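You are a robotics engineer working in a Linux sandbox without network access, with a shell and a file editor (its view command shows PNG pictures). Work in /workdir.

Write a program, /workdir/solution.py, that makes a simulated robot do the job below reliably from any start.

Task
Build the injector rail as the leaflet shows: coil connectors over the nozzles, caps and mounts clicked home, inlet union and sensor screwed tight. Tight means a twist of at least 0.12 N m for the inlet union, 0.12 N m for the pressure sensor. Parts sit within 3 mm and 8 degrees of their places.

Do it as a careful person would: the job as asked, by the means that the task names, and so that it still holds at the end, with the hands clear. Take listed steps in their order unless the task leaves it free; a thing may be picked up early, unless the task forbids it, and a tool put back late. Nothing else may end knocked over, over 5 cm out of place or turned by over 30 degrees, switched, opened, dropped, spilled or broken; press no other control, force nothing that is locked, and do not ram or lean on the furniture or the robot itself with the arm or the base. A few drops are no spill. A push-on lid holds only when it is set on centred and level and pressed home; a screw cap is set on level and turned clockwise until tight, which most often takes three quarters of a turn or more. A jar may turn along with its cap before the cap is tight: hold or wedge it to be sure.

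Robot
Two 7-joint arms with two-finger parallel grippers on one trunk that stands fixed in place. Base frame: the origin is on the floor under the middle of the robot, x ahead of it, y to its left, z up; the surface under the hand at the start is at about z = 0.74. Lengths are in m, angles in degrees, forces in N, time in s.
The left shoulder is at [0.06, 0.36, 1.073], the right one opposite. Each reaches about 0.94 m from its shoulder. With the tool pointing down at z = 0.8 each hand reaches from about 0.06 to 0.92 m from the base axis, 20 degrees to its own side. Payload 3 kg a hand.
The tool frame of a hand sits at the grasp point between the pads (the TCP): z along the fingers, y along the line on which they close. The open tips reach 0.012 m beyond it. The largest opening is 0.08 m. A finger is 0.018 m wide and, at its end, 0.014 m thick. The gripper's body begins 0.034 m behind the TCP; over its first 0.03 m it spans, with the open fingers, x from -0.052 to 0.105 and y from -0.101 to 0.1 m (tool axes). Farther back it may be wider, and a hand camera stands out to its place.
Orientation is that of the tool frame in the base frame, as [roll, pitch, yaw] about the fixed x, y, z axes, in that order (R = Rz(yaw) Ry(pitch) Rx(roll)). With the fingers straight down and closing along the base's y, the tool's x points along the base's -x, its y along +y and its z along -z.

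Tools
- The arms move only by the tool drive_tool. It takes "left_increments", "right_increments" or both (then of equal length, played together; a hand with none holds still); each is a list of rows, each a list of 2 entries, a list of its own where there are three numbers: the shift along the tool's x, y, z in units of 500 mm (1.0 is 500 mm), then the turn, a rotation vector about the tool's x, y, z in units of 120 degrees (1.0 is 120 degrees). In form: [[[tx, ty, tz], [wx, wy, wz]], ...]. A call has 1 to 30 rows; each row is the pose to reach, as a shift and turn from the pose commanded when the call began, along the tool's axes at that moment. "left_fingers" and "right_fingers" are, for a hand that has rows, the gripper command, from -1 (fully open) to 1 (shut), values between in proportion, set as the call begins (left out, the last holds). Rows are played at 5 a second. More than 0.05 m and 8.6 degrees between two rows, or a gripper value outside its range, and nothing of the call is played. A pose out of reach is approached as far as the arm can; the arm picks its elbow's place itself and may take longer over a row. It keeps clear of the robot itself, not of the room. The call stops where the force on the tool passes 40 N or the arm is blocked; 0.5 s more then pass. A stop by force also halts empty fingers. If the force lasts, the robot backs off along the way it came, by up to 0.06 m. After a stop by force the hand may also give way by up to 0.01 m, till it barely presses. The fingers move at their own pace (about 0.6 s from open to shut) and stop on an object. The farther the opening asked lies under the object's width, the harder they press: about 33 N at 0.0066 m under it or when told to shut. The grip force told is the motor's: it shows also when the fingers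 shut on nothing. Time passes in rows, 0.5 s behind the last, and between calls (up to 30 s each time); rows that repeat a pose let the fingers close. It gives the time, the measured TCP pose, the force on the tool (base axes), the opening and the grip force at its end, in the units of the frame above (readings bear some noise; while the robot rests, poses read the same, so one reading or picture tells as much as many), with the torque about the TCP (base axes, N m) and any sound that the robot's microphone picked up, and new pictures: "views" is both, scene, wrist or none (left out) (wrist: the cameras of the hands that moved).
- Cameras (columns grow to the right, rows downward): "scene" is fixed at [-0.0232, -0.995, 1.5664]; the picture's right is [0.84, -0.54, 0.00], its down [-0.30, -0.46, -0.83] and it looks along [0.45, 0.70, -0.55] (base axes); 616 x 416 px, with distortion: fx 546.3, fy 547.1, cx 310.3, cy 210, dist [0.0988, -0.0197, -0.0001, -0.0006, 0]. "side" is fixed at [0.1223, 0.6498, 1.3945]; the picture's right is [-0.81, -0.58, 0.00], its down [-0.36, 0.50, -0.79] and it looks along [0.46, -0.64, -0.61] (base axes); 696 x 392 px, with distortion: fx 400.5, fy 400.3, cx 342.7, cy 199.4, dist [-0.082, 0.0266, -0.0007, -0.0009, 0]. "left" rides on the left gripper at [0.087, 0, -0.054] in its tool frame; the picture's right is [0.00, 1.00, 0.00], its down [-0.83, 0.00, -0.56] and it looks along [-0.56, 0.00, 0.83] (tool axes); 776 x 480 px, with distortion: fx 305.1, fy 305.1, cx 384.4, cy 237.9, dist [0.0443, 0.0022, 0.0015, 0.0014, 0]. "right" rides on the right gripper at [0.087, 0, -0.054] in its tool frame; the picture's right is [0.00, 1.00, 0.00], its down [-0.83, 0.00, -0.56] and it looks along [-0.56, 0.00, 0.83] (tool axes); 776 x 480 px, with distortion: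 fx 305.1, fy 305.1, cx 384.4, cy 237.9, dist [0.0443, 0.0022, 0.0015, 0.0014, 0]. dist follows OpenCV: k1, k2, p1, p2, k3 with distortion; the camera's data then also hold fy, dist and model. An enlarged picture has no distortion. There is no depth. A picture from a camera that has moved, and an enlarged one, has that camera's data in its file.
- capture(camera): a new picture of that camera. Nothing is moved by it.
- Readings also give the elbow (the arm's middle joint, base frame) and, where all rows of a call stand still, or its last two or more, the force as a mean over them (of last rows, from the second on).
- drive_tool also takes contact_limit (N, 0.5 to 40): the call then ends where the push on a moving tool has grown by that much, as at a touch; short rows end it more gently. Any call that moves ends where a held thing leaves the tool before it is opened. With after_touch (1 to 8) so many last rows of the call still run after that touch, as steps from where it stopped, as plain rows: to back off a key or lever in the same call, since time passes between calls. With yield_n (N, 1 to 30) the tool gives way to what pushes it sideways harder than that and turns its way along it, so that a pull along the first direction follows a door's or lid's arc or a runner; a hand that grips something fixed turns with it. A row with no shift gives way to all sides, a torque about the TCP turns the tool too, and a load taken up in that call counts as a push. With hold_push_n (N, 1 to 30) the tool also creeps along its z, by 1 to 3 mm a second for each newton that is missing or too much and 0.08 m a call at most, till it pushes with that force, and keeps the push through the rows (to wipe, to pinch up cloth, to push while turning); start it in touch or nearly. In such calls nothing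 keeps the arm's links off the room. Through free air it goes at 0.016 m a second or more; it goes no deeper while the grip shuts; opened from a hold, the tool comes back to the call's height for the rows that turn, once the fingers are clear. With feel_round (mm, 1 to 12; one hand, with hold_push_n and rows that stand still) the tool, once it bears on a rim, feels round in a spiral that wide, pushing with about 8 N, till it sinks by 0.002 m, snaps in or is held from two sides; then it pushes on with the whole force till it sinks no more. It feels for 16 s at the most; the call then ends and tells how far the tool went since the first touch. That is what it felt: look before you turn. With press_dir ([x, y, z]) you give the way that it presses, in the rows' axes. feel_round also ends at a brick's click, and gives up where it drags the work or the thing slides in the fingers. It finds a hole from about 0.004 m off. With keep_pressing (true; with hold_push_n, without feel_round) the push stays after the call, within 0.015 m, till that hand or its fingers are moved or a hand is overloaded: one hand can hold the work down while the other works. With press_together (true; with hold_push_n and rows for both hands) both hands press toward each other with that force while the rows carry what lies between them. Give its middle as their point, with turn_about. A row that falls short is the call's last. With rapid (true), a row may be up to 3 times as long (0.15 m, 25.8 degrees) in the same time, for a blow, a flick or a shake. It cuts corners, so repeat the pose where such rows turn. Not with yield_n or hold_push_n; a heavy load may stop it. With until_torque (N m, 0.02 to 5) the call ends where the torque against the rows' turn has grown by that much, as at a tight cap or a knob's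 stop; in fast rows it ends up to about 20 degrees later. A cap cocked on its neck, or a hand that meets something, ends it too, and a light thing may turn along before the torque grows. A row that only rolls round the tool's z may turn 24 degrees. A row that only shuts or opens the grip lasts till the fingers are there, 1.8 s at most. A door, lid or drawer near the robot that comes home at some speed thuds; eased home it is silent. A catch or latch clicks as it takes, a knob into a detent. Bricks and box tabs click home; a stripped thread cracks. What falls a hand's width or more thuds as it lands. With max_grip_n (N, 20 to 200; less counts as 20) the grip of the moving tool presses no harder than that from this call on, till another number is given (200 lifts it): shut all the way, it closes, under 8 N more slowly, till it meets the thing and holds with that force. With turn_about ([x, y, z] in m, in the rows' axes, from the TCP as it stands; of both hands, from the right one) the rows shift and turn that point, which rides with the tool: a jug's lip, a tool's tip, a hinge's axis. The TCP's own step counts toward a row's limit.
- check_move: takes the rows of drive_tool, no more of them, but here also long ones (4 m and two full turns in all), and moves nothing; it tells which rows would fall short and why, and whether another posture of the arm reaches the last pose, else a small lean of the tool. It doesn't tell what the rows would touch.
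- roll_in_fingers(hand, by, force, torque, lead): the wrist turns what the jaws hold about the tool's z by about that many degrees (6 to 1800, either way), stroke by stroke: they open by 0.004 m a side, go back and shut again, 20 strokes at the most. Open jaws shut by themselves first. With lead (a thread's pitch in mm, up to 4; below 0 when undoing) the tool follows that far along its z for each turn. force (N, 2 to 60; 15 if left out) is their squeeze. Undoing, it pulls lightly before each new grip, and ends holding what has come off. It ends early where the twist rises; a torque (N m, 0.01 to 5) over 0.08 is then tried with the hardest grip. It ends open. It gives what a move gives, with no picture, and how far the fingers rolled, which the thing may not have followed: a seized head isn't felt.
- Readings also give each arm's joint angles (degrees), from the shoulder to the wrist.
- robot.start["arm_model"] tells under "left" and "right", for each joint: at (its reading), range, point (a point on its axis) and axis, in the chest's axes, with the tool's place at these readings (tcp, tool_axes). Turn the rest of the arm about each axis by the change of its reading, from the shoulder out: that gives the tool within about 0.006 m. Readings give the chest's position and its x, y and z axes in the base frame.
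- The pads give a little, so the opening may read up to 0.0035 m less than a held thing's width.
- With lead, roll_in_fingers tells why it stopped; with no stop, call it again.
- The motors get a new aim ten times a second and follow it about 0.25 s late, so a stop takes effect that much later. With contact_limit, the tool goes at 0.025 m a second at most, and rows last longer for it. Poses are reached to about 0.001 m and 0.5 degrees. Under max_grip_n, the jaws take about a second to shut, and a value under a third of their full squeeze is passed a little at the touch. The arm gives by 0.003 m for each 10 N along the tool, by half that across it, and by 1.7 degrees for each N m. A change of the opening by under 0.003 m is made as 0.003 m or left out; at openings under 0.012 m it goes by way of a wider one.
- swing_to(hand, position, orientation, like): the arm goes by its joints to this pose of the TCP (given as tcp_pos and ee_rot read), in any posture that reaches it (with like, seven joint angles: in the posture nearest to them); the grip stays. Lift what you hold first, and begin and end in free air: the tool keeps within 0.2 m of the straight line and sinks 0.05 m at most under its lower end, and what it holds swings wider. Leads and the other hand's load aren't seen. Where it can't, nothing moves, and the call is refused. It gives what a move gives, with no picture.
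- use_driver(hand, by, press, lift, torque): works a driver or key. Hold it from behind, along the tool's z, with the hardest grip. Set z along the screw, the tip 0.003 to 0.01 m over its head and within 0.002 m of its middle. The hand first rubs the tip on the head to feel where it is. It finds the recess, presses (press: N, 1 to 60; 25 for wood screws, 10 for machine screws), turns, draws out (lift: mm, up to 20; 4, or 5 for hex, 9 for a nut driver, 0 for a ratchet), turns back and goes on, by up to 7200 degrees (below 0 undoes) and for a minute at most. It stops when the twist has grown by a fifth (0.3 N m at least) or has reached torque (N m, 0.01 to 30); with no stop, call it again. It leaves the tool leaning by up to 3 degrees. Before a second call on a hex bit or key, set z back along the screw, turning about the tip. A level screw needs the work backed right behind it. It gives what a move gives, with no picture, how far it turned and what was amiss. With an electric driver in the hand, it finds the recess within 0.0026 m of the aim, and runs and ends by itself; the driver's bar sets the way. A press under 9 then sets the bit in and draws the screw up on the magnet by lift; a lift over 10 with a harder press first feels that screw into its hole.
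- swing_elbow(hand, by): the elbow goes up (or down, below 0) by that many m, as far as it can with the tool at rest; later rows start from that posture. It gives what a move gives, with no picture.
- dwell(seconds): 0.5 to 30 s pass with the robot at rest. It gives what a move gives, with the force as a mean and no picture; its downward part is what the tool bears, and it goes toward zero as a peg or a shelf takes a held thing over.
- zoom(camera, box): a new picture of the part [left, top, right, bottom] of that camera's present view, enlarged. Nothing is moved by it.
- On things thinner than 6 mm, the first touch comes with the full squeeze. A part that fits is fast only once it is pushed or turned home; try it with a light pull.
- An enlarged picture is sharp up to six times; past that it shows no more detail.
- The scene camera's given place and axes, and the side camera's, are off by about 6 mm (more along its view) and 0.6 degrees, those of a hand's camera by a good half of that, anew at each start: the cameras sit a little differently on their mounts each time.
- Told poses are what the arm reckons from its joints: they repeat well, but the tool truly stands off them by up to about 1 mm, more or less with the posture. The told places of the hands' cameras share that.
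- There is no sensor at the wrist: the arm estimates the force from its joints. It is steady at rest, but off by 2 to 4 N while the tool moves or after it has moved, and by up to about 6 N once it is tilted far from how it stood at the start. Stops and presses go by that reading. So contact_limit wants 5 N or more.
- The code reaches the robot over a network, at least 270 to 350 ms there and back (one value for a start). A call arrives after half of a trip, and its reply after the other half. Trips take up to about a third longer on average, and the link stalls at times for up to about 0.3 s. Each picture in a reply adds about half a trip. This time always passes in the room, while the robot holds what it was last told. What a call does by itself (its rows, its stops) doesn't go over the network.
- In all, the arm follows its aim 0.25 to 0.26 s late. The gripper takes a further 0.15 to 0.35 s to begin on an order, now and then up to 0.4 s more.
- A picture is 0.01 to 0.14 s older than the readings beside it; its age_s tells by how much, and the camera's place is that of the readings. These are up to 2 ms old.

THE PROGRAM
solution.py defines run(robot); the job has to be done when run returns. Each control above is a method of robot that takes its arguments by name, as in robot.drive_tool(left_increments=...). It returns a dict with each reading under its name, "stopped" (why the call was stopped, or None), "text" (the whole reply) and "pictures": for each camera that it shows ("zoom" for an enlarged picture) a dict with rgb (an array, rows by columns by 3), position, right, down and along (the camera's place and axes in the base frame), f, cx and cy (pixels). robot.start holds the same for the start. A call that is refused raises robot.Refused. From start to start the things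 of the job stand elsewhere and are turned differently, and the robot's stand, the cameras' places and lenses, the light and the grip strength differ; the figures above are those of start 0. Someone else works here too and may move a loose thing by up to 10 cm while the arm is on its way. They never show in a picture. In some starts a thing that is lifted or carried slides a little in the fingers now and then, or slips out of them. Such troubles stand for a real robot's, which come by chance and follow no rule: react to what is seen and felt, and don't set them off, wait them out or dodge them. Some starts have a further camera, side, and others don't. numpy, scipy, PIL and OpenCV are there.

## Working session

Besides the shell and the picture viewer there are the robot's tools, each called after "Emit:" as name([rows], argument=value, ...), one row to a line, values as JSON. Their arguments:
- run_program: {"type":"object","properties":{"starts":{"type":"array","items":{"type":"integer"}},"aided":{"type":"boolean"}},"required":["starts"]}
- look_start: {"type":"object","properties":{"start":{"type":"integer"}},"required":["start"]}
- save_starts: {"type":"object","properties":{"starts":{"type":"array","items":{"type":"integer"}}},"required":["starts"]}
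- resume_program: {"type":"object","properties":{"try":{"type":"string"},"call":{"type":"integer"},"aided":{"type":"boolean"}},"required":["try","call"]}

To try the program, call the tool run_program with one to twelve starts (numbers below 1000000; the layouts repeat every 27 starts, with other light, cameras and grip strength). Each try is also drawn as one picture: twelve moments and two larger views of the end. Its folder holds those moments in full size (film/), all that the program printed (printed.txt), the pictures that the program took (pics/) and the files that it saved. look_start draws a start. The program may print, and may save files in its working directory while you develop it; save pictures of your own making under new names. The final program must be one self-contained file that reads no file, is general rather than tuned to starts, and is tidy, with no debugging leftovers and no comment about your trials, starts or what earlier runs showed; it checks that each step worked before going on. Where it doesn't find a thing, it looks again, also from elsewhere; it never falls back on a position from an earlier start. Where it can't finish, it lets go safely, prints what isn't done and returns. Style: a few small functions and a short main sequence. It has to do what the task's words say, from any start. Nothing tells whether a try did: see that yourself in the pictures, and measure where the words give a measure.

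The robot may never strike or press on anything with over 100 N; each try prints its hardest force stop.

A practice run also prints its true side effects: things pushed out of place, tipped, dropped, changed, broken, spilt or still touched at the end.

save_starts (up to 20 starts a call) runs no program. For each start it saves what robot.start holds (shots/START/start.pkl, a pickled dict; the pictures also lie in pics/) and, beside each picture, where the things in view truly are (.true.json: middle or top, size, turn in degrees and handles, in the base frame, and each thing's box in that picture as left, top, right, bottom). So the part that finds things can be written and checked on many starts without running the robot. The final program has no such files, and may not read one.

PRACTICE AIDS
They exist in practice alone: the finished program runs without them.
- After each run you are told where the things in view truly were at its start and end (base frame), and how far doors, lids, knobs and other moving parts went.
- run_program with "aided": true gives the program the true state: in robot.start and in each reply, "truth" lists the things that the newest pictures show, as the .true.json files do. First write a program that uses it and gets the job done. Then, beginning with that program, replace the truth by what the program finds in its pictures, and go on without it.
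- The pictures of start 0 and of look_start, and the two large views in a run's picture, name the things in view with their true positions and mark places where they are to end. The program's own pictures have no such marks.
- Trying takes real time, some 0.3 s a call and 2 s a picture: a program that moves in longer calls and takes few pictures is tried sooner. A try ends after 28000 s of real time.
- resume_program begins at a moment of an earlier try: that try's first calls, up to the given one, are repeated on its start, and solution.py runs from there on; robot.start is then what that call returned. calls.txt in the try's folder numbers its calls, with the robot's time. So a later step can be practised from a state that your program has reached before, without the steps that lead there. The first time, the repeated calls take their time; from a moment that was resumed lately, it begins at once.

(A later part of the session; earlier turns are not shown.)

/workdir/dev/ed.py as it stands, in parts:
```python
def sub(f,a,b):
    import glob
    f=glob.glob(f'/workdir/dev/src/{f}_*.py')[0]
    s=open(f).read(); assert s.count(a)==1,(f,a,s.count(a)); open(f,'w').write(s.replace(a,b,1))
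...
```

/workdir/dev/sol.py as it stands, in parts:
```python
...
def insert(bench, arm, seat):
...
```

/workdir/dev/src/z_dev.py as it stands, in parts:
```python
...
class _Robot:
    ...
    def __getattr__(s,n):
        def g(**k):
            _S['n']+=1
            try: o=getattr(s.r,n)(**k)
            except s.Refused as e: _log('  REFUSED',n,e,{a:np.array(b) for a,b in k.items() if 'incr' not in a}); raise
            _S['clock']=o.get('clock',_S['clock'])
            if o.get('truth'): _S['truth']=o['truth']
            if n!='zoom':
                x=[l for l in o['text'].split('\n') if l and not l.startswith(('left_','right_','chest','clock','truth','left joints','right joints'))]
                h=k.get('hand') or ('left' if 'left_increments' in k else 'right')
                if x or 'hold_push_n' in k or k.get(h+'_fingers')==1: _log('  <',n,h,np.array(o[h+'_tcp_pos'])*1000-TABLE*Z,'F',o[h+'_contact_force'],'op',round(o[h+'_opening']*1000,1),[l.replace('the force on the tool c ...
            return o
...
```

```bash
cd /workdir/dev/src; cat b_shapes.py f_plan.py e_bench.py
```

```text
# ---------------------------------------------------------------- the things of the job

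@dataclass(eq=False)
class Kind:
    """A sort of thing. Its z axis runs from its foot to its top, as it sits when fitted."""

    name: str
    shape: Shape
    rests: tuple = ((0, 0),)    # tilts and rolls in which it can rest on the table
    colour: str = ""            # a colour that gives it away
    sides: int = 0              # how often its look repeats round its axis; 0 if it is round
    top: float = 0              # height on it of the grasp point when held from above,
    flank: float = 0            # and when held across; only slender parts are handed over like that
    spots: tuple = ()           # its places on the rail
    mouth: float = 0            # height on the rail where its foot goes in,
    home: float = 0             # and where its foot ends up
    drop: float = 0             # how far it is left to slide home by itself
    joint: str = "loose"


@dataclass(eq=False)
class Thing:
    kind: Kind
    at: np.ndarray
    score: float = 1            # how well it matched the picture in which it was found

    @property
    def middle(self):
        return apply(self.at, self.kind.shape.middle)

    @property
    def tilt(self):
        return angle(axis(self.at), Z)

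    @property
    def lies(self):
        return 45 < self.tilt < 135

    @property
    def cloud(self):
        return apply(self.at, self.kind.shape.cloud)

    def distance(self, at):
        """How far any point of it would move at most if it took another pose."""
        return norm(apply(at - self.at, self.kind.shape.corners), axis=1).max()


@dataclass(eq=False)
class Seat:
    kind: Kind
    spot: tuple
    filled: bool = False
    fastened: bool = False
    checked: bool = False

    @property
    def mouth(self):
        return *self.spot, self.kind.mouth


def disc(height, radius, at=(0, 0)):
    return lathe((height - 0.1, 0), (height, radius), at=at)


TUBES = [(x, -11.5) for x in (-51, -17, 17, 51)]
PORTS = [(-96, -11.5), (96, -11.5)]
SOCKETS = [(-62, 35.6), (62, 35.6)]

RAIL = Kind("rail", Shape(
    ("grey", box((-111.8, 111.8), (-33.2, 50.3), (0, 2.3))),
    ("grey", box((-75.2, 75.2), (-28.1, 5.1), (2.3, 26.2))),
    *[("grey", box((75.2 * end, 109.3 * end), (-28, 5), (2.3, 18.4))) for end in (-1, 1)],
    *[("steel", lathe((26.2, 7.5), (62, 7.5), at=at)) for at in TUBES],
    *[("black", disc(61.8, 5.5, at)) for at in TUBES],
    *[("grey", lathe((18.4, 10.9), (27.3, 10.9), at=at)) for at in PORTS],
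    *[("black", disc(26.5, 5.5, at)) for at in PORTS],
    *[("grey", lathe((2.3, 10.8), (12, 10.8), at=at)) for at in SOCKETS],
    *[("steel", disc(11.2, 6.05, at)) for at in SOCKETS],
    *[("brass", apply(pose((x, -28, 11.5), 90 * X), lathe((0, 3), (22.5, 2.7), sides=16)))
      for x, _ in TUBES],
    step=3), sides=1)
PLATE = Kind("parts plate", Shape(
    ("grey", box((-87, 87), (-51, 51), (0, 14))),
    *[("black", disc(14, 5.7, (x, y))) for x in (-63, -21, 21, 63) for y in (-28, 28)],
    step=3), sides=2)
MOUNT = Kind("rubber mount", Shape(
    ("black", lathe((0, 4.2), (1.2, 5.4), (8, 5.4))),
    ("black", lathe((8, 9.2), (8.8, 10), (23, 10))),
    ("steel", lathe((23, 10), (24.5, 10))),
    ("steel", lathe((24.5, 2.8), (35.7, 2.8), (36.5, 2), sides=16))),
    rests=((90, 0), (0, 0)), top=29, flank=6.5, spots=SOCKETS, mouth=12, home=4.8, joint="click")
UNION = Kind("inlet union", Shape(
    ("brass", lathe((0, 4.4), (0.7, 5.1), (6.8, 5.1))),
    ("brass", lathe((6.8, 10.8), (7.7, 11.5), (17, 11.5), (17.9, 10.8), sides=6)),
    ("brass", lathe((17.9, 5.1), (24.8, 5.1))),
    *[("brass", lathe((z, 6), (z + 5.1, 4.9))) for z in (24.8, 29.9, 34.9)],
    ("black", disc(40, 3.7))),
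    rests=((100.5, 30), (100.5, 10), (100.5, 50), (90, 0), (90, 30), (0, 0)), colour="brass",
    sides=6, top=33, flank=10, spots=PORTS[:1], mouth=27.3, home=21, joint="screw")
SENSOR = Kind("pressure sensor", Shape(
    ("brass", lathe((0, 4.2), (1, 5.1), (7, 5.1))),
    ("blue", lathe((7, 11), (7.5, 11.5), (25.5, 11.5), (27, 10))),
    ("black", lathe((27, 7.4), (38, 7.4), (39, 6.4)))),
    rests=((90, 0), (0, 0)), colour="blue",
    top=33, flank=10, spots=PORTS[1:], mouth=27.3, home=21, joint="screw")
PLUNGER = Kind("plunger", Shape(
    ("black", lathe((0, 4.3), (1, 4.9), (2.5, 4.9))),
    ("steel", lathe((2.5, 5), (33.2, 5), (34, 4.2)))),
    rests=((0, 0), (90, 0)), top=31, flank=8, spots=TUBES, mouth=62, home=33, drop=16)
COIL = Kind("coil", Shape(
    ("red", lathe((0, 12.6), (0.4, 13), (27.4, 13), (28, 12.4))),
    ("red", disc(28, 8)), ("red", disc(0.1, 8)),
    ("steel", box((-8.5, 8.5), (12.5, 14.3), (0, 28))),
    ("black", box((-8.7, 8.7), (-25.7, -11), (13.4, 26.7)))),
    rests=((0, 0), (180, 0), *[(90, roll) for roll in (0, 80, 108, 180, 252, 280)]), colour="red",
    sides=1, top=26, spots=TUBES, mouth=62, home=26.2)
CAP = Kind("cap", Shape(
    ("black", lathe((0, 10.6), (0.4, 11), (14.8, 11), (16, 9.8))), ("black", disc(0.1, 8))),
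    rests=((0, 0), (180, 0), (90, 0)),
    top=17, spots=TUBES, mouth=62, home=55.6, joint="click")
LEAFLET = (MOUNT, UNION, SENSOR, PLUNGER, COIL, CAP)


def grounded(kind, at, level=TABLE):
    """The pose lowered or raised until the thing rests at that level."""
    return moved(at, (level - apply(at, kind.shape.corners)[:, 2].min()) * Z)


def resting(kind, rest, point, level=TABLE):
    """Poses, in all headings, of a thing that rests with its middle over a point."""
    tilt, roll = rest
    at = pose(turn=tilt * X) @ pose(turn=roll * Z) @ pose(-kind.shape.middle)
    headings = np.arange(0, 360 / (1 if tilt else kind.sides or 360), 15 if kind.spots else 5)
    return [pose(point * (1, 1, 0), heading * Z) @ grounded(kind, at, level) for heading in headings]



# ---------------------------------------------------------------- planning

SPARE = 10              # how much wider than a part the fingers open
PITCHES = (0, 12, -12, 25, -25, -45)


def gap(points, tool, opening):
    """The least distance from the hand to any of the points."""
    local = apply(inv(tool), points)
    local, boxes = local[local[:, 2] < TIP + 15, None], hand_boxes(opening)
    return norm(local - local.clip(boxes[..., 0], boxes[..., 1]), axis=2).min(initial=15)


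def leeway(bench, arm, joints):
    """How far an arm in this posture is from the wall and the stands, and how high above the table."""
    centres, radii = arm.chain.balls(joints)
    return (bench.table.room(centres) - radii).min(), (centres[:, 2] - radii).min() - TABLE


def can_take(bench, arm, tool):
    """Whether an arm can safely have its tool in this pose while the other one is parked."""
    apart = norm((place(tool) - place(arm.other.park))[:2]) > 260
    joints = arm.chain.solve(tool) if apart else None
    return joints is not None and np.greater(leeway(bench, arm, joints), (0, 0.8)).all()


def ranked(bench, arm, tools, but=None):
    """Of (tool pose, opening) pairs, those that an arm can come down to, with their costs; easiest first."""
    rated = []
    for tool, opening in tools:
        failures = [near(raised(tool), goal, 8, 10) for goal in arm.failed if near(raised(tool), goal, 15)]
        if arm.chain.stance(tool)[1] < 725 and sum(failures) < 2:
            room = min(gap(bench.cloud(place(tool), but), tool, opening),
                       bench.table.room(apply(tool, hand_corners(round(opening)))).min())
            if room > 1.5:
                cost = arm.chain.strain(tool) + 15 / room + norm(rotvec(inv(arm.tool) @ tool)) / 300
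                rated.append((cost + len(failures) + sum(failures), tool, opening))
    for cost, tool, opening in sorted(rated, key=first):
        if can_take(bench, arm, tool) and can_take(bench, arm, raised(tool)):
            yield cost, tool, opening


def routes(bench, arm, goal):
    """Ways by which an arm can swing to a goal above all parts, as lists of (tool pose, joint angles)."""
    hub = np.array([480, 200 * arm.side, TABLE + 260])
    for detour in (None, upright, lambda end: raised(end, CRUISE + 60), lambda end: moved(end, (-80, 0, 30)),
                   lambda end: moved(end, hub - place(end)), lambda end: moved(upright(end), hub - place(end))):
        stops = [detour(arm.tool), detour(goal), goal] if detour else [goal]
        postures = [arm.chain.solve(tool) for tool in stops]
        if all(joints is not None for joints in postures):
            way = [leeway(bench, arm, joints)
                   for leg in itertools.pairwise([arm.joints, *postures]) for joints in np.linspace(*leg, 16)]
            if (way > np.min([way[0], way[-1], (10, 115)], axis=0) - (5, 15)).all():
                yield list(zip(stops, postures))


def span(thing, tool=np.eye(4)):
    """From where to where a thing reaches along the line on which the fingers close."""
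    x, y, z = apply(inv(tool), thing.cloud).T
    y = y[(abs(x) < 9) & (abs(z) < TIP)]
    return (y.min(), y.max()) if len(y) else (0, 0)


def grasp(thing, point, yaw, pitch):
    """A tool pose that has a thing midway between the fingers, and the opening to come with."""
    tool = down(point, yaw, pitch)
    tips = apply(tool, hand_corners(0)[:8])[:, 2].min()
    tool = moved(tool, max(0, thing.cloud[:, 2].min() + 2 - tips, TABLE + 1.5 - tips) * Z)
    ends = span(thing, tool)
    return tool @ pose(np.mean(ends) * Y), np.ptp(ends) + SPARE


def grasps(thing, skews=(0,)):
    """All ways to take a part: from above if it stands, by its flanks or its ends if it lies."""
    kind = thing.kind
    if thing.lies:
        along, across = axis(thing.at), np.cross(axis(thing.at), Z)
        holds = [(thing.middle + shift * way, bearing(way) + turn)
                 for way in (along, across) for turn in (0, 180) for shift in (0, -5, 5)]
    else:
        point = thing.middle + (kind.top - kind.shape.length / 2) * Z
        holds = [(point, bearing(axis(thing.at, 0)) + turn) for turn in range(0, 360, 90 if kind is COIL else 15)]
    return [grasp(thing, point, yaw + skew, pitch) for pitch in PITCHES for skew in skews for point, yaw in holds]


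def as_held(thing, tool):
    """A thing in the tool frame, once the closing fingers have squared and centred it."""
    skew = (bearing(axis(tool, 1)) - bearing(axis(thing.at, 2 * thing.lies)) + 45) % 90 - 45
    on_table = thing.middle[2] < TABLE + 30 and (thing.lies or thing.kind is COIL)
    held = Thing(thing.kind, inv(moved(tool, turn=-skew * on_table * Z)) @ thing.at)
    return Thing(held.kind, pose(-np.mean(span(held)) * Y) @ held.at)


def seat_pose(bench, arm, seat, held):
    """(cost, tool pose, opening) for putting a part that is held like this into its seat, or None."""
    seated, opening = bench.seated(seat), np.ptp(span(held)) + SPARE
    cramped = seat.kind.joint == "screw" and bench.table.room(seated.middle + 60 * Z) < 122
    if cramped or angle(axis(held.at), -Z) > 32:
        return None
    tools = [seated.at @ pose(seat.kind.drop * Z, turn * Z) @ inv(held.at)
             for turn in range(0, 360, 360 if seat.kind is COIL else 15)]
    return next(ranked(bench, arm, [(tool, opening) for tool in tools], but=seat), None)


def from_above(kind, yaw=0):
    """A part in the tool frame, held by its top."""
    return Thing(kind, inv(down(kind.shape.middle * Y + kind.top * Z, yaw)))


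def seat_visits(bench, seat):
    """(cost, arm, tool pose, opening) for the ways in which a hand can come straight down to a seat."""
    for arm in bench.arms:
        for yaw in (0, 180) if seat.kind is COIL else (0,):
            if planned := seat_pose(bench, arm, seat, from_above(seat.kind, yaw)):
                yield planned[0], arm, *planned[1:]


def direct_picks(bench, thing, seat):
    """(cost, arm, tool pose, opening) of picks from which a part can go on to its seat."""
    kind = thing.kind
    for arm in bench.arms:
        if thing.tilt < 30:
            for cost, tool, opening in ranked(bench, arm, grasps(thing), but=thing):
                if onward := seat_pose(bench, arm, seat, as_held(thing, tool)):
                    yield cost + onward[0], arm, tool, opening
                    break
        elif thing.lies and kind.flank:
            by_foot = grasp(thing, apply(thing.at, kind.flank * Z), bearing(axis(thing.at)), 0)
            for cost, tool, opening in ranked(bench, arm, [by_foot], but=thing):
                if onward := seat_pose(bench, arm.other, seat, from_above(kind)):
                    yield cost + onward[0], arm, tool, opening


def best_lean(held):
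    """(cost, pitch) at which to set a held part down: upright if it will stay so, else on its side."""
    steady = 3 if held.kind.flank else 25
    tilts = {pitch: angle(axis(down(0 * Z, 0, pitch) @ held.at), Z) for pitch in range(-46, 27)}
    return min(((tilt if tilt < steady else 60 + abs(tilt - 90)) / 5 + abs(pitch) / 50, pitch)
               for pitch, tilt in tilts.items())


def aside_picks(bench, thing, skews=(0,)):
    """(cost, arm, tool pose, opening) of picks from which a part can be set down elsewhere."""
    for arm in bench.arms:
        for cost, tool, opening in ranked(bench, arm, grasps(thing, skews), but=thing):
            yield cost + best_lean(as_held(thing, tool))[0], arm, tool, opening


def best_pick(things, picks):
    """The easiest pick of any of the things as (thing, arm, tool pose, opening), or None."""
    options = [(cost - 0.7 * (not arm.parked), thing, arm, *rest)
               for thing in things for cost, arm, *rest in picks(thing)]
    return min(options, key=first)[1:] if options else None


def any_pick(bench, parts):
    """A pick to lay one of the parts out better, else to clear away what is beside them."""
    beside = [thing for thing in bench.loose
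              if thing.kind.spots and any(norm(thing.middle - part.middle) < 70 for part in parts)]
    pick = (best_pick(parts, lambda thing: aside_picks(bench, thing))
            or best_pick(parts, lambda thing: aside_picks(bench, thing, skews=(-28, -14, 14, 28)))
            or best_pick(beside, lambda thing: aside_picks(bench, thing)))
    if not pick:
        raise Setback("the next part cannot be picked up")
    return pick


def next_pick(bench, seat):
    parts = bench.all(seat.kind)
    return best_pick(parts, lambda thing: direct_picks(bench, thing, seat)) or any_pick(bench, parts)


def free_spots(bench, keep_off=()):
    """Bare places within reach of both arms; roomy and central ones first."""
    spots = box(range(390, 700, 20), range(-240, 241, 20), [TABLE])
    points = np.vstack([thing.cloud[::5] for thing in (*bench.things(), *keep_off)] + [0 * Z])
    room = norm((spots[:, None] - points)[..., :2], axis=2).min(1)
    order = np.argsort(norm(spots - (480, 0, TABLE), axis=1) - 3 * np.minimum(room, 80))
    return spots[order][(bench.table.holds(spots, 60) & (room > 35))[order]]


def rest_poses(bench, arm, keep_off=()):
    """Tool poses at which an arm can set down what it holds."""
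    pitch = best_lean(arm.held)[1]
    opening = np.ptp(span(arm.held)) + SPARE
    lowest = apply(down(0 * Z, 0, pitch), np.vstack([arm.held.cloud, hand_corners(0) + 1.5 * Z]))[:, 2].min()
    for spot in free_spots(bench, keep_off)[:40:2]:
        tools = [(down(spot - lowest * Z, yaw, pitch), opening) for yaw in range(0, 360, 45)]
        for _, tool, _ in ranked(bench, arm, tools):
            yield tool


def workable(bench, at):
    """Whether the seats that are left could all be reached if the rail stood like that."""
    planned = copy(bench)
    planned.loose = [Thing(RAIL, at)]
    for index, seat in enumerate(bench.seats):
        planned.seats = [Seat(earlier.kind, earlier.spot, filled=True) for earlier in bench.seats[:index]]
        if not seat.checked and not any(seat_visits(planned, seat)):
            return False
    return True


def swept(rail, goal):
    return [Thing(RAIL, moved(rail.at, share * (place(goal) - place(rail.at)), share * rotvec(goal @ inv(rail.at))))
            for share in np.linspace(0.25, 1, 4)]


def in_the_way(bench, goal):
    """The things that the rail would meet on its way to a pose."""
    points = np.vstack([rail.cloud[::3] for rail in swept(bench.rail, goal)])
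    return [thing for thing in bench.loose if thing is not bench.rail
            and norm((points[:, None] - thing.cloud[::5])[..., :2], axis=2).min() < 9]


def rail_holds(bench):
    """(cost, arm, tool pose, opening) for taking the rail by its block or by an end; easiest first."""
    rail = bench.rail
    tools = [grasp(rail, apply(rail.at, (x, -11.5, z)), bearing(axis(rail.at, 0)) + turn, pitch)
             for x, z in ((0, 32), (-34, 32), (34, 32), (-96, 19), (96, 19))
             for turn in (0, 180) for pitch in PITCHES]
    return sorted(((cost, arm, *hold) for arm in bench.arms for cost, *hold in ranked(bench, arm, tools)), key=first)


def rail_slide(bench):
    """The least move of the rail that brings all seats well within reach, as (goal, arm, tool pose, opening).

    None if there is no need for one, or no way.
    """
    rail = bench.rail
    if workable(bench, moved(rail.at, 10 * X)) or not (holds := rail_holds(bench)):
        return None
    moves = box((0, -15, -30, -45, -70, -100, 40), (0, -20, 20, -60, 60), (0, -12, 12, -25, 25))
    for x, y, turn in sorted(moves, key=norm)[1:]:
        goal = moved(rail.at, (x, y, 0), turn * Z)
        if workable(bench, moved(goal, 15 * X)) and all(thing.kind.spots for thing in in_the_way(bench, goal)):
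            for _, arm, tool, opening in holds:
                if can_take(bench, arm, goal @ inv(rail.at) @ tool):
                    return goal, arm, tool, opening
    return None


# ---------------------------------------------------------------- what is where

class Table:
    """A map of the table top: where it ends, and where tall things stand along its far side."""

    CELL = 2
    xs, ys = np.arange(150, 1000, CELL), np.arange(-800, 900, CELL)
    grid = np.dstack([*np.meshgrid(xs, ys, indexing="ij"), np.full((len(xs), len(ys)), TABLE)])

    def __init__(self):
        self.votes = np.zeros(self.grid.shape[:2])
        self.near, self.right, self.left = 330, -480, 480
        self.far = np.full(len(self.ys), 700)

    def flatten(self, view, image):
        """A picture's values laid onto the map."""
        pixels = np.float32(view.project(self.grid))
        return cv2.remap(np.float32(image), pixels[..., 0], pixels[..., 1], cv2.INTER_LINEAR)

    def learn(self, view, things):
        """Adds a view to the map. Where known things lie, there is table too."""
        smooth = view.tensor[..., 0] + view.tensor[..., 2] < 150
        votes = np.where((view.colours["wood"] > 0.5) & smooth, 1, -1) * view.clear()
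        self.votes += self.flatten(view, votes) * unit(view.eye - self.grid)[..., 2] ** 6
        covered = np.zeros(self.votes.shape, np.uint8)
        for thing in things:
            cells = ((thing.cloud - self.grid[0, 0]) / self.CELL)[:, 1::-1].astype(np.int32)
            cv2.fillConvexPoly(covered, cv2.convexHull(cells), 1)
        other = (self.votes <= 0) & ~ndimage.maximum_filter(covered > 0, 25)
        beside = self.ys[other[(350 < self.xs) & (self.xs < 750)].mean(0) > 0.85]
        self.right = beside[beside < -380].max(initial=self.ys[0])
        self.left = beside[beside > 480].min(initial=self.ys[-1])
        before = self.xs[other[:, abs(self.ys) < 400].mean(1) > 0.85]
        self.near = before[before < 330].max(initial=self.xs[0])
        tall = ndimage.grey_opening(other, (5, 50)) & (self.xs > 700)[:, None]
        tall[-1] = True
        self.far = ndimage.grey_opening(self.xs[tall.argmax(0)], 50)

    def room(self, points):
        """How far points are from a wall that may rise beside the table, or from the leaning stands."""
        x, y, z = np.moveaxis(points, -1, 0)
        far = np.interp(y.clip(self.right + 30, self.left - 30), self.ys, self.far)
        lean = np.interp(z - TABLE, (0, 60, 150, 220, 280, 400), (10, 25, 25, 10, 10, 130))
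        return np.minimum.reduce([y - min(self.right, -480) + 10, self.left + 10 - y, far + lean - x])

    def holds(self, points, margin):
        x, y, _ = np.moveaxis(points, -1, 0)
        return np.minimum.reduce([self.room(points) - 10, x - self.near, y - self.right]) > margin


class Bench:
    """The arms and all that is known of the table."""

    def __init__(self, robot):
        self.arms = left, right = Arm(robot, "left", 1), Arm(robot, "right", -1)
        left.other, right.other = right, left
        self.errand = left, left.park    # which arm was last sent where
        self.table = Table()
        self.loose = []
        self.seats = [Seat(kind, spot) for kind in LEAFLET for spot in kind.spots]

    def all(self, kind):
        return [thing for thing in self.loose if thing.kind is kind]

    @property
    def rail(self):
        if not self.all(RAIL):
            raise Setback("the rail is not where it was")
        return self.all(RAIL)[0]

    def seated(self, seat):
        return Thing(seat.kind, self.rail.at @ pose((*seat.spot, seat.kind.home)))

    def things(self, but=None):
        fitted = [self.seated(seat) for seat in self.seats
                  if seat.filled and seat is not but and self.all(RAIL)]
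        return [thing for thing in self.loose if thing is not but] + fitted

    def missing(self):
        """The sorts of thing of which not all are accounted for."""
        known = [thing.kind for thing in self.loose + [arm.held for arm in self.arms if arm.held]
                 + [seat for seat in self.seats if seat.filled]]
        return [kind for kind in (RAIL, *LEAFLET) if known.count(kind) < max(len(kind.spots), 1)]

    def cloud(self, point, but=None):
        """Points on all things near a point."""
        points = np.vstack([np.zeros((0, 3))] + [thing.cloud for thing in self.things(but)])
        return points[norm((points - point)[:, :2], axis=1) < 170]

    def look(self, arm, point=None, radius=0, but=None):
        """A view that knows which things may hide others in it."""
        view = arm.look(point, radius)
        held = [arm.load] if arm.held else []
        view.screens += [(thing.kind.shape, thing.at) for thing in self.things(but) + held
                         if view.shows(thing.cloud[::20]).any()]
        return view


def peaks(image, least, spacing):
    """The places of a map's highest values. The caller may blank more of it meanwhile."""
    while image.max() > least:
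        point = Table.grid[np.unravel_index(image.argmax(), image.shape)]
        image[norm(Table.grid - point, axis=2) < spacing] = 0
        yield point


def standing_out(view, thing):
    """The share of bare table just outside a thing's outline; -1 if the thing is largely hidden."""
    distance = cv2.distanceTransform(1 - view.silhouette(thing.kind.shape, thing.at), cv2.DIST_L2, 3)
    halo = abs(distance / view.scale(thing.middle) - 3) < 2
    return view.colours["wood"][halo].mean() if view.shows(thing.cloud).mean() > 0.65 else -1


def identify(view, point, kinds=LEAFLET, reach=20, level=TABLE):
    """The part that a view shows near a point, or None."""
    offsets = view.project(point) - np.moveaxis(np.indices(view.size), 0, -1)
    near = norm(offsets, axis=2).T < reach * view.scale(point)
    best, found = 0, None
    for kind in kinds:
        if kind.colour and view.colours[kind.colour][near].sum() < 40 * view.scale(point) ** 2:
            continue
        for rest in kind.rests:
            slack = (2, 2, 0.8, 4, 4, 6) if kind.sides and 0 < rest[0] < 180 else (2, 2, 0.7, 0.4, 0.4, 6)
            score, at = fit(view, kind.shape, resting(kind, rest, point, level), reach, slack)
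            rating = score + 0.3 * standing_out(view, Thing(kind, at)) + 0.02 * (rest == kind.rests[0])
            if rating > max(best, 0.68 if kind.colour else 0.78):
                best, found = rating, Thing(kind, at, rating)
    return found


def follow(bench, arm, thing, point, radius):
    """Measures the rail or the plate anew, round a point. Tells whether it is still there."""
    view = bench.look(arm, point, radius, but=thing)
    guesses = [moved(grounded(thing.kind, thing.at), turn=turn * Z) for turn in (0, -3, 3, -6, 6)]
    guesses = [pose(place(at) * (1, 1, 0) + TABLE * Z, bearing(axis(at, 0)) * Z) for at in guesses]
    score, at = fit(view, thing.kind.shape, guesses, 12, (2, 2, 0.7, 0.2, 0.2, 2))
    if score > 0.45:
        thing.at = at
    return score > 0.45


def presence(view, rail, seated):
    """How much better a view shows a part in its seat than the edges of the rail that it would hide."""
    shape, at = seated.kind.shape, seated.at
    _, offsets, strengths, _ = edge_peaks(view, RAIL.shape, rail.at, 1.5)
    met = (strengths * (abs(offsets) < 0.45)).max(1, initial=0)
    hidden = shape.hides(apply(inv(at), view.outline(RAIL.shape, rail.at)[0]), apply(inv(at), view.eye), 0.6)
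    view.screens.append((RAIL.shape, rail.at))
    score = max(polish(view, shape, at @ pose(turn=turn * Z), (0.2, 0.2, 0.3, 0.1, 0.1, 4))[0]
                for turn in range(0, 360 // (seated.kind.sides or 360), 15))
    return score - met[hidden].sum() / max(hidden.sum(), 1)


def find_large(bench, arm, view):
    """Looks for the rail and the plate, as far as their places are not known."""
    for kind in (PLATE, RAIL):
        if bench.all(kind):
            continue
        wood, clear = view.colours["wood"], view.clear()
        filled = ndimage.uniform_filter(bench.table.flatten(view, (1 - wood) * clear), 35)
        bare = ndimage.uniform_filter(bench.table.flatten(view, wood * clear), 130)
        fits = [fit(view, kind.shape, resting(kind, (0, 0), point), 70, (2, 2, 0.7, 0.2, 0.2, 2))
                for point in itertools.islice(peaks((filled > 0.8) * (filled + bare), 1.2, 70), 6)]
        score, at = max(fits, key=first, default=(0, None))
        if score > 0.52 and view.shows(apply(at, kind.shape.cloud)).mean() > 0.6:
            bench.loose.append(Thing(kind, at))
            view.screens += [(thing.kind.shape, thing.at) for thing in bench.things()
                             if norm(thing.middle - place(at)) < 120]


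def forget_moved(bench, view):
    """Forgets things where the view shows bare table."""
    for thing in list(bench.loose):
        points = apply(thing.at, thing.kind.shape.face(apply(inv(thing.at), view.eye), 300)[0])
        seen = view.shows(points + 3 * unit(view.eye - points))
        if seen.mean() > 0.5 and norm(thing.middle - view.eye) < 420:
            columns, rows = view.project(points[seen]).astype(int).T
            if view.colours["wood"][rows, columns].mean() > (0.6 if thing.kind.spots else 0.2):
                bench.loose.remove(thing)
                view.screens = [screen for screen in view.screens if screen[1] is not thing.at]


def find_parts(bench, arm, view):
    """Takes a closer look at whatever lies on the table unexplained."""
    table = bench.table
    steep = unit(view.eye - table.grid)[..., 2] > 0.6
    odd = ndimage.gaussian_filter(table.flatten(view, view.odd()) * steep * table.holds(table.grid, 6), 2)
    for spot in itertools.islice(peaks(odd, 0.4, 20), 25):
        point = view.onto(view.project(spot), (TABLE + 12) * Z)
        found = identify(bench.look(arm, point, 45), point)
        if found:
            bench.loose = [thing for thing in bench.loose
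                           if not thing.kind.spots or norm(thing.middle - found.middle) > 14] + [found]
            covered = table.flatten(view, view.silhouette(found.kind.shape, found.at))
            odd[ndimage.maximum_filter(covered, 9) > 0] = 0


def scan(bench, arm, mapping=False):
    """Brings all that this arm's camera shows up to date."""
    view = bench.look(arm)
    forget_moved(bench, view)
    find_large(bench, arm, view)
    if mapping:
        bench.table.learn(view, bench.all(RAIL) + bench.all(PLATE))
    find_parts(bench, arm, view)
```

```bash
cd /workdir/dev/src; cat c_vision.py; cd ..; cat lg vv.py lb.py mkres.py ed.py
```

```text
# ---------------------------------------------------------------- fitting shapes to pictures

WOOD = np.float32([165, 140, 105])
CLIPPED = 244


def gradients(rgb, blur):
    """The colour gradient's structure tensor (xx, xy, yy) at each pixel."""
    dy, dx = np.gradient(cv2.GaussianBlur(rgb, (0, 0), blur), axis=(0, 1))
    return np.dstack([(dx * dx).sum(2), (dx * dy).sum(2), (dy * dy).sum(2)])


def edge_power(tensor, nx, ny):
    """The squared gradient along a direction, where it mainly runs that way."""
    along = tensor[..., 0] * nx * nx + 2 * tensor[..., 1] * nx * ny + tensor[..., 2] * ny * ny
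    return np.maximum(along - 4 * (tensor[..., 0] + tensor[..., 2] - along), 0)


def tints(rgb):
    """Redness, yellowness and lightness; shade changes only the last."""
    return np.log(rgb + 8) @ np.float32([[1, 0, 1 / 3], [-1, 1, 1 / 3], [0, -1, 1 / 3]])


def wood_around(tint, width):
    """The tint of the table's wood near each pixel, followed gradually into glare and shade."""
    sparse = tint[::4, ::4]
    wood = np.broadcast_to(tints(WOOD), sparse.shape)
    window = (int(width / 4) + 1,) * 2
    for limits in (0.09, 0.09, 0.6), (0.05, 0.06, 0.4), (0.04, 0.05, 0.4):
        wooden = np.float32((abs(sparse - wood) < limits).all(2))
        wood = ((cv2.blur(sparse * wooden[..., None], window) + 0.03 * wood)
                / (cv2.blur(wooden, window) + 0.03)[..., None])
    return cv2.resize(wood, tint.shape[1::-1])


def white_balance(rgb):
    """Gains that give the table, which fills most of this picture, the colour of wood."""
    red, yellow, _ = tints(np.float32(rgb)).transpose(2, 0, 1)
    usual = np.percentile(yellow[rgb[..., 1] < CLIPPED], 60)
    reds = red[(abs(yellow - usual) < 0.06) & (rgb[..., 0] < CLIPPED)]
    return WOOD / ((WOOD[1] + 8) * np.exp([np.median(reds if len(reds) else red), 0, -usual]) - 8)


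def balanced(rgb, gains):
    """A picture without its camera's colour cast. Clipped red is filled in as for wood; glare is white."""
    levels = np.float32(rgb * gains)
    levels[..., 0] = np.maximum(levels[..., 0], (rgb[..., 0] > CLIPPED) * levels[..., 1] * WOOD[0] / WOOD[1])
    levels[(rgb[..., 1] > 248) & (levels[..., 2] > 215)] = 255
    return levels


class View:
    """A picture without distortion, and the pose of its camera."""

    def __init__(self, rgb, focal, centre, camera):
        self.rgb, self.focal, self.centre, self.camera = rgb, focal, np.array(centre), camera
        self.eye = place(camera)
        self.size = np.array(rgb.shape[1::-1])
        self.screens = []

    def project(self, points):
        local = (points - self.eye) @ self.camera[:3, :3]
        return local[..., :2] / np.maximum(local[..., 2:], 1) * self.focal + self.centre

    def onto(self, pixels, point, normal=Z):
        """Where the pixels' rays meet a plane."""
        rays = (pixels - self.centre) / self.focal @ self.camera[:3, :2].T + axis(self.camera)
        return self.eye + rays * ((point - self.eye) @ normal / (rays @ normal))[..., None]

    def scale(self, point):
        return self.focal / max((point - self.eye) @ axis(self.camera), 50)

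    def shows(self, points):
        """Which points are in the frame and not behind one of the screens (shape, pose)."""
        pixels = self.project(points)
        seen = ((pixels > 2) & (pixels < self.size - 3)).all(1)
        for shape, at in self.screens:
            seen &= ~shape.hides(apply(inv(at), points), apply(inv(at), self.eye), skin=-0.5)
        return seen

    def outline(self, shape, at):
        """Points, pixels, picture normals and weights of a shape's edges in sight."""
        points, directions, weights = shape.outline(apply(inv(at), self.eye))
        points, directions = apply(at, points), directions @ at[:3, :3].T
        pixels = self.project(points)
        normals = unit(self.project(points + 0.1 * directions) - pixels)[:, ::-1] * [1, -1]
        seen = self.shows(points)
        return points[seen], pixels[seen], normals[seen], weights[seen]

    def silhouette(self, shape, at):
        mask = np.zeros(self.rgb.shape[:2], np.uint8)
        for corners in shape.pieces:
            pixels = self.project(apply(at, corners)).clip(-5000, 5000).round().astype(np.int32)
            cv2.fillConvexPoly(mask, cv2.convexHull(pixels), 1)
        return mask

    def clear(self, margin=0):
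        """Which pixels show none of the screens, nor lie within so many pixels of one."""
        covered = np.any([self.silhouette(shape, at) for shape, at in self.screens], axis=0)
        return ~ndimage.maximum_filter(covered, 2 * margin + 1)

    def odd(self):
        """How much each pixel looks like an unknown thing: not wood, and near a sharp edge."""
        clear = self.clear(4)
        edged = ndimage.maximum_filter((self.tensor[..., 0] + self.tensor[..., 2]) * clear, 15) > 120
        return (1 - self.colours["wood"]) * edged * clear

    def seen_from(self, frame):
        """The same view with all places given in another frame."""
        view = View(self.rgb, self.focal, self.centre, inv(frame) @ self.camera)
        view.screens = [(shape, inv(frame) @ at) for shape, at in self.screens]
        return view

    def shrunk(self, factor):
        rgb = cv2.resize(self.rgb, None, fx=factor, fy=factor, interpolation=cv2.INTER_AREA)
        view = View(rgb, self.focal * factor, (self.centre + 0.5) * factor - 0.5, self.camera)
        view.screens = self.screens
        return view

    @cached_property
    def tensor(self):
        return gradients(self.rgb, 1.2)

    @cached_property
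    def colours(self):
        """How well each pixel matches each colour (0 to 1), judged against the wood near it."""
        tint = tints(cv2.GaussianBlur(self.rgb, (0, 0), 0.8))
        wood = wood_around(tint, 70 * self.focal / max(self.eye[2] - TABLE, 150))
        red, yellow, light = (tint - wood).transpose(2, 0, 1)
        reddish = ramp(red - np.maximum(yellow, 0), 0.1, 0.3)
        blue = ramp(-red - yellow, 0.7, 0.95)
        brass = ramp(yellow, 0.08, 0.22) * (1 - reddish)
        plain = 1 - np.maximum.reduce([reddish, blue, brass])
        grey = ramp(-yellow / wood[..., 1], 0.25, 0.55) * plain
        return {"red": reddish, "blue": blue, "brass": brass, "grey": grey,
                "black": ramp(-light + 0.25 * grey, 0.45, 0.85) * plain,
                "steel": np.maximum(grey, ramp(-light, 0.15, 0.45) * plain),
                "wood": (abs(red) < 0.13) * plain * (1 - grey) * ramp(light, -0.5, -0.3)}


def search(view, shape, guesses, reach, normal=Z):
    """Slides each guessed pose along a plane to where edges and colours fit best; best first.

    reach is how far, or a pair: how far up and down the picture, and how far across it.
    """
    middle = apply(guesses[0], shape.middle)
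    view = view.shrunk(min(1, 2.4 / shape.step / view.scale(middle)))
    span = (np.full(2, reach) * view.scale(middle)).astype(int) + 1
    tensor = gradients(view.rgb, 0.7)
    powers = [edge_power(tensor, np.cos(t), np.sin(t)) for t in np.arange(12) * np.pi / 12]
    layers = [cv2.blur(cv2.dilate(p / (p + 200), np.ones((2, 2))), (2, 2), anchor=(0, 0))
              for p in powers] + list(view.colours.values())
    layers = np.pad(np.float32(layers), [(0, 0), *zip(span, span)], constant_values=0.2)
    windows = np.lib.stride_tricks.sliding_window_view(layers, 2 * span + 1, axis=(1, 2))
    layer_of = {colour: 12 + k for k, colour in enumerate(view.colours)}

    def votes(layer, pixels, weights):
        every = slice(None, None, 1 + len(pixels) // 200)
        columns, rows = pixels[every].round().astype(int).T
        return np.tensordot(np.float32(weights[every] / (weights[every].sum() + 1)),
                            windows[np.array(layer, int)[every], rows, columns], 1)

    found = []
    for guess in guesses:
        _, pixels, normals, weights = view.outline(shape, guess)
        score = 0.6 * votes(np.round(bearing(normals.T) / 15) % 12, pixels, weights)
        points, colours, sizes = shape.face(apply(inv(guess), view.eye))
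        seen = view.shows(apply(guess, points))
        score += 0.4 * votes([layer_of[colour] for colour in colours[seen]],
                             view.project(apply(guess, points[seen])), sizes[seen])
        offset = (np.unravel_index(score.argmax(), score.shape) - span)[::-1]
        middle = apply(guess, shape.middle)
        shift = view.onto(view.project(middle) + offset, middle, normal) - middle
        found.append((score.max(), moved(guess, shift)))
    return sorted(found, key=first, reverse=True)


def edge_peaks(view, shape, at, reach):
    """Per outline point: how it moves with the pose, and the picture's edges across it."""
    points, pixels, normals, weights = view.outline(shape, at)
    scale = view.scale(apply(at, shape.middle))
    offsets = np.linspace(-reach, reach, 41)
    if not len(points):
        return np.zeros((0, 6)), np.zeros((0, 39)), np.zeros((0, 39)), weights
    lines = np.float32(pixels[:, None] + normals[:, None] * offsets[:, None] * scale)
    tensor = cv2.remap(view.tensor, lines[..., 0], lines[..., 1], cv2.INTER_CUBIC)
    power = edge_power(tensor, normals[:, :1], normals[:, 1:])
    before, here, after = power[:, :-2], power[:, 1:-1], power[:, 2:]
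    strengths = ((here > before) & (here >= after)) * here / (here + 12 + 0.1 * power.max(1)[:, None])
    between = np.clip((before - after) / (2 * (before - 2 * here + after) - 1e-6), -0.5, 0.5)
    pull = np.stack([((view.project(points + 0.01 * way) - pixels) * normals).sum(1)
                     for way in np.eye(3)], axis=1) / (0.01 * scale)
    motion = np.hstack([pull, np.radians(np.cross(points - apply(at, shape.middle), pull))])
    return motion, offsets[1:-1] + between * reach / 20, strengths, weights


def refine(views, shape, start, slack, widths=(0.9, 0.55, 0.3, 0.2)):
    """Draws a pose onto the pictures' edges. Gives the share of edges that were met, and the pose.

    slack is how far it may well be off: three shifts and three turns, along the outer axes.
    """
    middle = apply(start, shape.middle)
    stiffness = np.diag(1 / np.square(slack, dtype=float))
    change, at = np.zeros(6), start
    for width in widths:
        width = max(width, 0.7 / views[0].scale(middle))
        motion, offsets, strengths, weights = (
            np.concatenate(column)
            for column in zip(*[edge_peaks(view, shape, at, 3.5 * width) for view in views]))
        step = np.zeros(6)
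        for _ in range(12):
            votes = strengths * np.exp(-0.5 * ((offsets - (motion @ step)[:, None]) / width) ** 2)
            met = votes.sum(1)
            rows = motion.T * weights / (met + 0.15) / (8 * width ** 2)
            step = np.linalg.solve(rows * met @ motion + stiffness,
                                   rows @ (votes * offsets).sum(1) - stiffness @ change)
        change += step
        at = pose(middle + change[:3], change[3:]) @ pose(-middle) @ start
    return np.minimum(met, 1) @ weights / (weights.sum() + 5), at


def colour_match(view, shape, at):
    points, colours, sizes = shape.face(apply(inv(at), view.eye))
    seen = view.shows(apply(at, points))
    pixels = view.project(apply(at, points[seen])).round().astype(int)
    matches = [view.colours[colour][row, column]
               for colour, (column, row) in zip(colours[seen], pixels)]
    return matches @ sizes[seen] / (sizes[seen].sum() + 0.5)


def polish(view, shape, at, slack):
    """The fit nearest to a pose, as (score from 0 to 1, pose)."""
    met, at = refine([view], shape, at, slack)
    return 0.65 * met + 0.35 * colour_match(view, shape, at), at


def fit(view, shape, guesses, reach, slack, normal=Z):
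    """The best fit within reach of any of the guessed poses."""
    found = search(view, shape, guesses, reach, normal)
    if reach > 25:
        again = [moved(at, turn=turn * normal) for _, at in found[:4] for turn in (-2, 0, 2)]
        found = search(view, shape, again, 8, normal)
    return max((polish(view, shape, at, slack) for score, at in found[:4] if score > found[0][0] - 0.06),
               key=first)


def fit_held(view, held):
    """The best fit of a part that may have slid or turned between the fingers, in the tool frame."""
    shape, ray = held.kind.shape, unit(held.middle - view.eye)
    starts = [held.at]
    for turn in (0, -6, 6, -12, 12, -19, 19, -27, 27):
        guesses = [pose(depth * ray, turn * Y) @ held.at @ pose(turn=roll * Z) for depth in range(-8, 9, 2)
                   for roll in ((0, -20, 20) if held.kind is UNION else (0,))]
        starts += [at for _, at in search(view, shape, guesses, (8, 1), ray)[:3]]
    fits = [polish(view, shape, at, (2, 0.7, 2, 1, 4, 2)) for at in starts]
    return max(fits, key=lambda entry: entry[0] - 0.01 * min(held.distance(entry[1]), 5))


class Fingers:
    """Straight edges of the fully open fingers in the tool frame, to calibrate the camera by."""

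    middle = np.zeros(3)
    lines = np.array([
        [(6.30, 41.51, 11.73), (6.75, 51.04, 11.64)], [(8.43, 54.39, 9.36), (8.75, 54.29, -4.81)],
        [(8.65, 55.44, -5.18), (10.20, 65.17, -22.01)], [(5.34, 40.08, 12.36), (2.27, 40.0, 12.41)],
        [(-9.28, 48.19, -5.87), (-10.42, 56.40, -20.06)], [(8.62, 49.46, -5.83), (8.54, 49.51, 8.7)],
        [(-9.32, 39.79, -4.90), (-9.54, 47.36, -4.99)], [(-9.05, 40.1, -5.26), (-9.06, 40.0, 1.68)],
        [(8.64, 48.09, -5.57), (-8.8, 48.07, -5.6)], [(-3.27, 52.01, -23.08), (-10.79, 51.66, -23.55)]])

    def outline(self, eye):
        lines = np.vstack([self.lines, self.lines * (1, -1, 1)])
        points = np.linspace(lines[:, 0], lines[:, 1], 16)[1:-1]
        directions = np.broadcast_to(unit(lines[:, 1] - lines[:, 0]), points.shape)
        return points.reshape(-1, 3), directions.reshape(-1, 3), np.ones(points.size // 3)

    def find(self, views):
        """Where the fingers seem to stand in views taken in the tool frame: (score, pose)."""
        shifts = np.mgrid[-13:13:0.8, -10:10:0.8, -13:13:0.8].reshape(3, -1).T
        score = 0
        for view in views:
            view = view.shrunk(0.25)
            tensor = cv2.blur(view.tensor, (2, 2))
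            points, _, normals, _ = view.outline(self, np.eye(4))
            for point, normal in zip(points[::3], normals[::3]):
                columns, rows = view.project(point + shifts).clip(0, view.size - 1).round().astype(int).T
                power = edge_power(tensor[rows, columns], *normal)
                score = score + power / (power + 200)
        return refine(views, self, pose(shifts[score.argmax()]), (5, 5, 5, 0.5, 0.5, 0.5),
                      widths=(0.7, 0.4, 0.25, 0.12, 0.1))

#!/bin/bash
# lg run from to [grep -v pattern]
awk -v a=$2 -v b=$3 '{n=substr($1,2)+0} n>=a&&n<=b' /workdir/runs/$1/log.txt | grep -v -E "${4:-zzzz}" | tr -s ' ' | cut -c1-230
"vv.py cols width files... : show saved views with fitted outlines"
import sys,pickle,glob
from sol import *
from common import show
np.set_printoptions(precision=2,suppress=True,linewidth=170)
KN={k.name:k for k in (RAIL,PLATE,*LEAFLET)}
def lv(f):
    d=pickle.load(open(f,'rb')); v=View(np.float32(cv2.imdecode(d['jpg'],1)),d['focal'],d['centre'],d['camera'])
    v.screens=[(KN[s].shape if s in KN else finger_shape(s),at) for s,at in d['screens']]
    v.items=[Thing(KN[k],at) for k,at in d['items']]; v.truth=d['truth']; v.name=f
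    return v
def u8(v): return np.clip(v.rgb,0,255).astype(np.uint8)
def draw(v,t,im=None,col=(0,255,0)):
    im=u8(v) if im is None else im
    for u in v.outline(t.kind.shape,t.at)[1]: cv2.circle(im,tuple((u*16).round().astype(int)),18,col,-1,cv2.LINE_AA,4)
    return im
def label(im,s): cv2.putText(im,s,(5,28),0,0.9,(255,255,0),2); return im
if __name__=='__main__':
    ims=[]
    for f in sys.argv[3:]:
        v=lv(f); ims.append(label(draw(v,v.items[0]) if v.items else u8(v),f.split('start')[-1][:-4]))
    show(ims,int(sys.argv[1]),int(sys.argv[2]))
from vv import *
from common import start,truth
import types,re,time
def loadbench(f):
    s=int(re.search(r'start(\d+)',f).group(1))%27
    b=Bench(types.SimpleNamespace(start=start(s))); d=pickle.load(open(f,'rb'))
    b.table.__dict__.update(d['table']); b.loose=[Thing(KN[k],at) for k,at in d['loose']]
    for i,a in enumerate(b.arms):
        a.tool=a.park; a.joints=a.chain.solve(a.park)
        if 'poses' in d: a.tool,a.joints,a.opening,a.failed=d['poses'][i]
        if 'arms' in d and len(d['arms'][i])>2 and d['arms'][i][2]: a.held=Thing(KN[d['arms'][i][2][0]],d['arms'][i][2][1])
    for s,x in zip(b.seats,d.get('seats',[])): s.filled,s.fastened,s.checked=x
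    return b
def D(x):
    if isinstance(x,Thing): return f"{x.kind.name}@{(x.middle-TABLE*Z).round()} t{x.tilt:.0f} h{bearing(axis(x.at,0)):.0f}"
    if isinstance(x,Arm): return x.name
    if isinstance(x,np.ndarray) and x.shape==(4,4): return f"{(place(x)-TABLE*Z).round()} y{wrap(bearing(axis(x,1))-90):.0f} p{np.degrees(np.arcsin(-x[2,0])):.0f}"
    if isinstance(x,(tuple,list)): return ' '.join(D(y) for y in x)
    if isinstance(x,float): return f'{x:.1f}'
    return str(x)
if __name__=='__main__':
  for f in sys.argv[1:]:
    b=loadbench(f); print(f,D(b.rail)); t=time.time(); s=rail_slide(b); print(' slide',s and (place(s[0])-place(b.rail.at),rotvec(s[0]@inv(b.rail.at))[2],D(s[1:]),D(in_the_way(b,s[0]))),round(time.time()-t,1))
    for t in b.loose:
        if t.kind.spots:
            n=[bool(any(direct_picks(b,t,s))) for s in b.seats if s.kind is t.kind]
            if not all(n): print('  ',D(t),n,'aside',D(next(aside_picks(b,t),None)),'| skew',D(next(aside_picks(b,t,(-28,-14,14,28)),None)))
"mkres.py bNNNN.pkl  : prints code that restores the bench (for resume_program)"
import sys,pickle,base64,zlib
d=pickle.load(open(sys.argv[1],'rb')); d['table'].pop('votes',None)
print(f'''
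def _restore(bench):
    import base64,zlib
    d=pickle.loads(zlib.decompress(base64.b64decode({base64.b64encode(zlib.compress(pickle.dumps(d)))!r})))
    KN={{k.name:k for k in (RAIL,PLATE,*LEAFLET)}}
    bench.table.__dict__.update(d['table']); bench.loose=[Thing(KN[k],at) for k,at in d['loose']]
    for a,(m,g,h) in zip(bench.arms,d['arms']): a.mount,a.gains,a.held=m,g,h and Thing(KN[h[0]],h[1])
    for s,x in zip(bench.seats,d['seats']): s.filled,s.fastened,s.checked=x
survey=_restore
_run2=run
def run(robot):
    robot.start.setdefault('pictures',{{}})
    for h in ('left','right'):
        if h not in robot.start['pictures']: robot.start['pictures'][h]=robot.capture(camera=h)['pictures'][h]
    if 'arm_model' not in robot.start: print('no arm model')
    _run2(robot)
''')
def sub(f,a,b):
    import glob
    f=glob.glob(f'/workdir/dev/src/{f}_*.py')[0]
    s=open(f).read(); assert s.count(a)==1,(f,a,s.count(a)); open(f,'w').write(s.replace(a,b,1))
def func(f,name,new):
    "replace a top-level function or a method"
    import glob,re
    f=glob.glob(f'/workdir/dev/src/{f}_*.py')[0]; L=open(f).read().split('\n')
    I=[i for i,l in enumerate(L) if re.match(rf'\s*(def|class) {name}\b',l)]; assert len(I)==1,(name,I); i=I[0]
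    ind=len(L[i])-len(L[i].lstrip()); j=i+1
    while j<len(L) and (not L[j].strip() or len(L[j])-len(L[j].lstrip())>ind): j+=1
    if new:
        while not L[j-1].strip(): j-=1
    L[i:j]=new.strip('\n').split('\n') if new else []; open(f,'w').write('\n'.join(L))
```

```bash
cd /workdir; ls runs | tail -14; python - <<'E'
import sys; sys.path.insert(0,'dev')
from ed import *
sub('z',"'left joints','right joints'))]","'left joints','right joints')) and 'stops so far' not in l]")
E
dev/lg 021_start10 118 142 | cut -c1-260 | head -50; ls runs/021_start10 | head -8; grep -n -E "^ *(13[4-9])\b" runs/021_start10/calls.txt | cut -c1-600
```

```text
019_start6
020_start6
021_start1
021_start10
021_start11
021_start12
021_start13
021_start14
021_start15
021_start211
021_start6
021_start7
021_start8
021_start9
[118 217s] < drive_tool right [716.9 -83.2 14.2] F [0.5, 0.6, 0.4] op 18.5 []
[119 220s] HAND_OVER right rubber mount(62, 35.6)
[121 223s] fit check_grip 0.70 [ 0.4 -0. -0.2] [0. 0.6 0.1]
[124 230s] fit hand_over 0.65 [-0.3 -0.5 0.2] [ 0.4 -0.2 0.2]
[126 234s] < drive_tool left [600.1 18.5 172.8] F [-1.8, 0.9, 1.2] op 18.9 []
[128 238s] INSERT left rubber mount(62, 35.6)
[131 244s] fit check_grip 0.70 [ 0.1 0. -0.1] [-0.3 0.5 0. ]
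[132 244s] fit follow 0.66 [0.7 1.1 0.2] [ 0. 0.2 -0.3]
[134 251s] fit check_grip 0.70 [ 0.2 -0. -0.2] [-0.1 -0.1 -0. ]
[135 251s] fit follow 0.54 [-0.4 -0.6 0. ] [ 0. -0. 0.3]
[137 257s] < drive_tool left [500.7 104.8 39.8] F [-3.1, -1.3, 2.5] op 18.9 ['stopped in row 8 (left hand): touch']
[137 257s] depth 2.1 xy [62.2 35.9]
[137 257s] FASTEN left rubber mount(62, 35.6)
[138 258s] < drive_tool left [500.6 104.5 33.8] F [-2.4, -1.2, 2.3] op 18.9 ['heard: snap', 'stops so far: 1, the hardest at 115 N', 'stopped in row 4 (left hand): the force on the tool passed its limit at 115 N (the readings are 
[139 260s] < drive_tool left [500.6 104.5 33.8] F [-2.3, -1.6, 1.3] op 29.8 ['stops so far: 1, the hardest at 115 N']
[140 262s] < drive_tool left [500.2 104.2 135.2] F [-1.3, -1.2, -0.3] op 29.8 ['stops so far: 1, the hardest at 115 N']
[140 262s] INSPECT rubber mount(62, 35.6)
[141 262s] fit follow 0.62 [ 0.3 -0.1 -0.1] [-0. 0.3 0. ]
[142 262s] presence rubber mount 0.38
[142 262s] PICK inlet union@[ 778. -126. 10.3] t101 h-2 right [ 773.1 -126.4 15.6] y4 p12 51.03
b0082.pkl
b0088.pkl
b0097.pkl
b0110.pkl
b0112.pkl
b0119.pkl
b0128.pkl
b0140.pkl
134:134 251.2 s zoom
135:135 252.1 s zoom
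136:136 254.1 s drive_tool
137:137 256.6 s drive_tool
138:138 258.2 s drive_tool
139:139 259.9 s drive_tool
```

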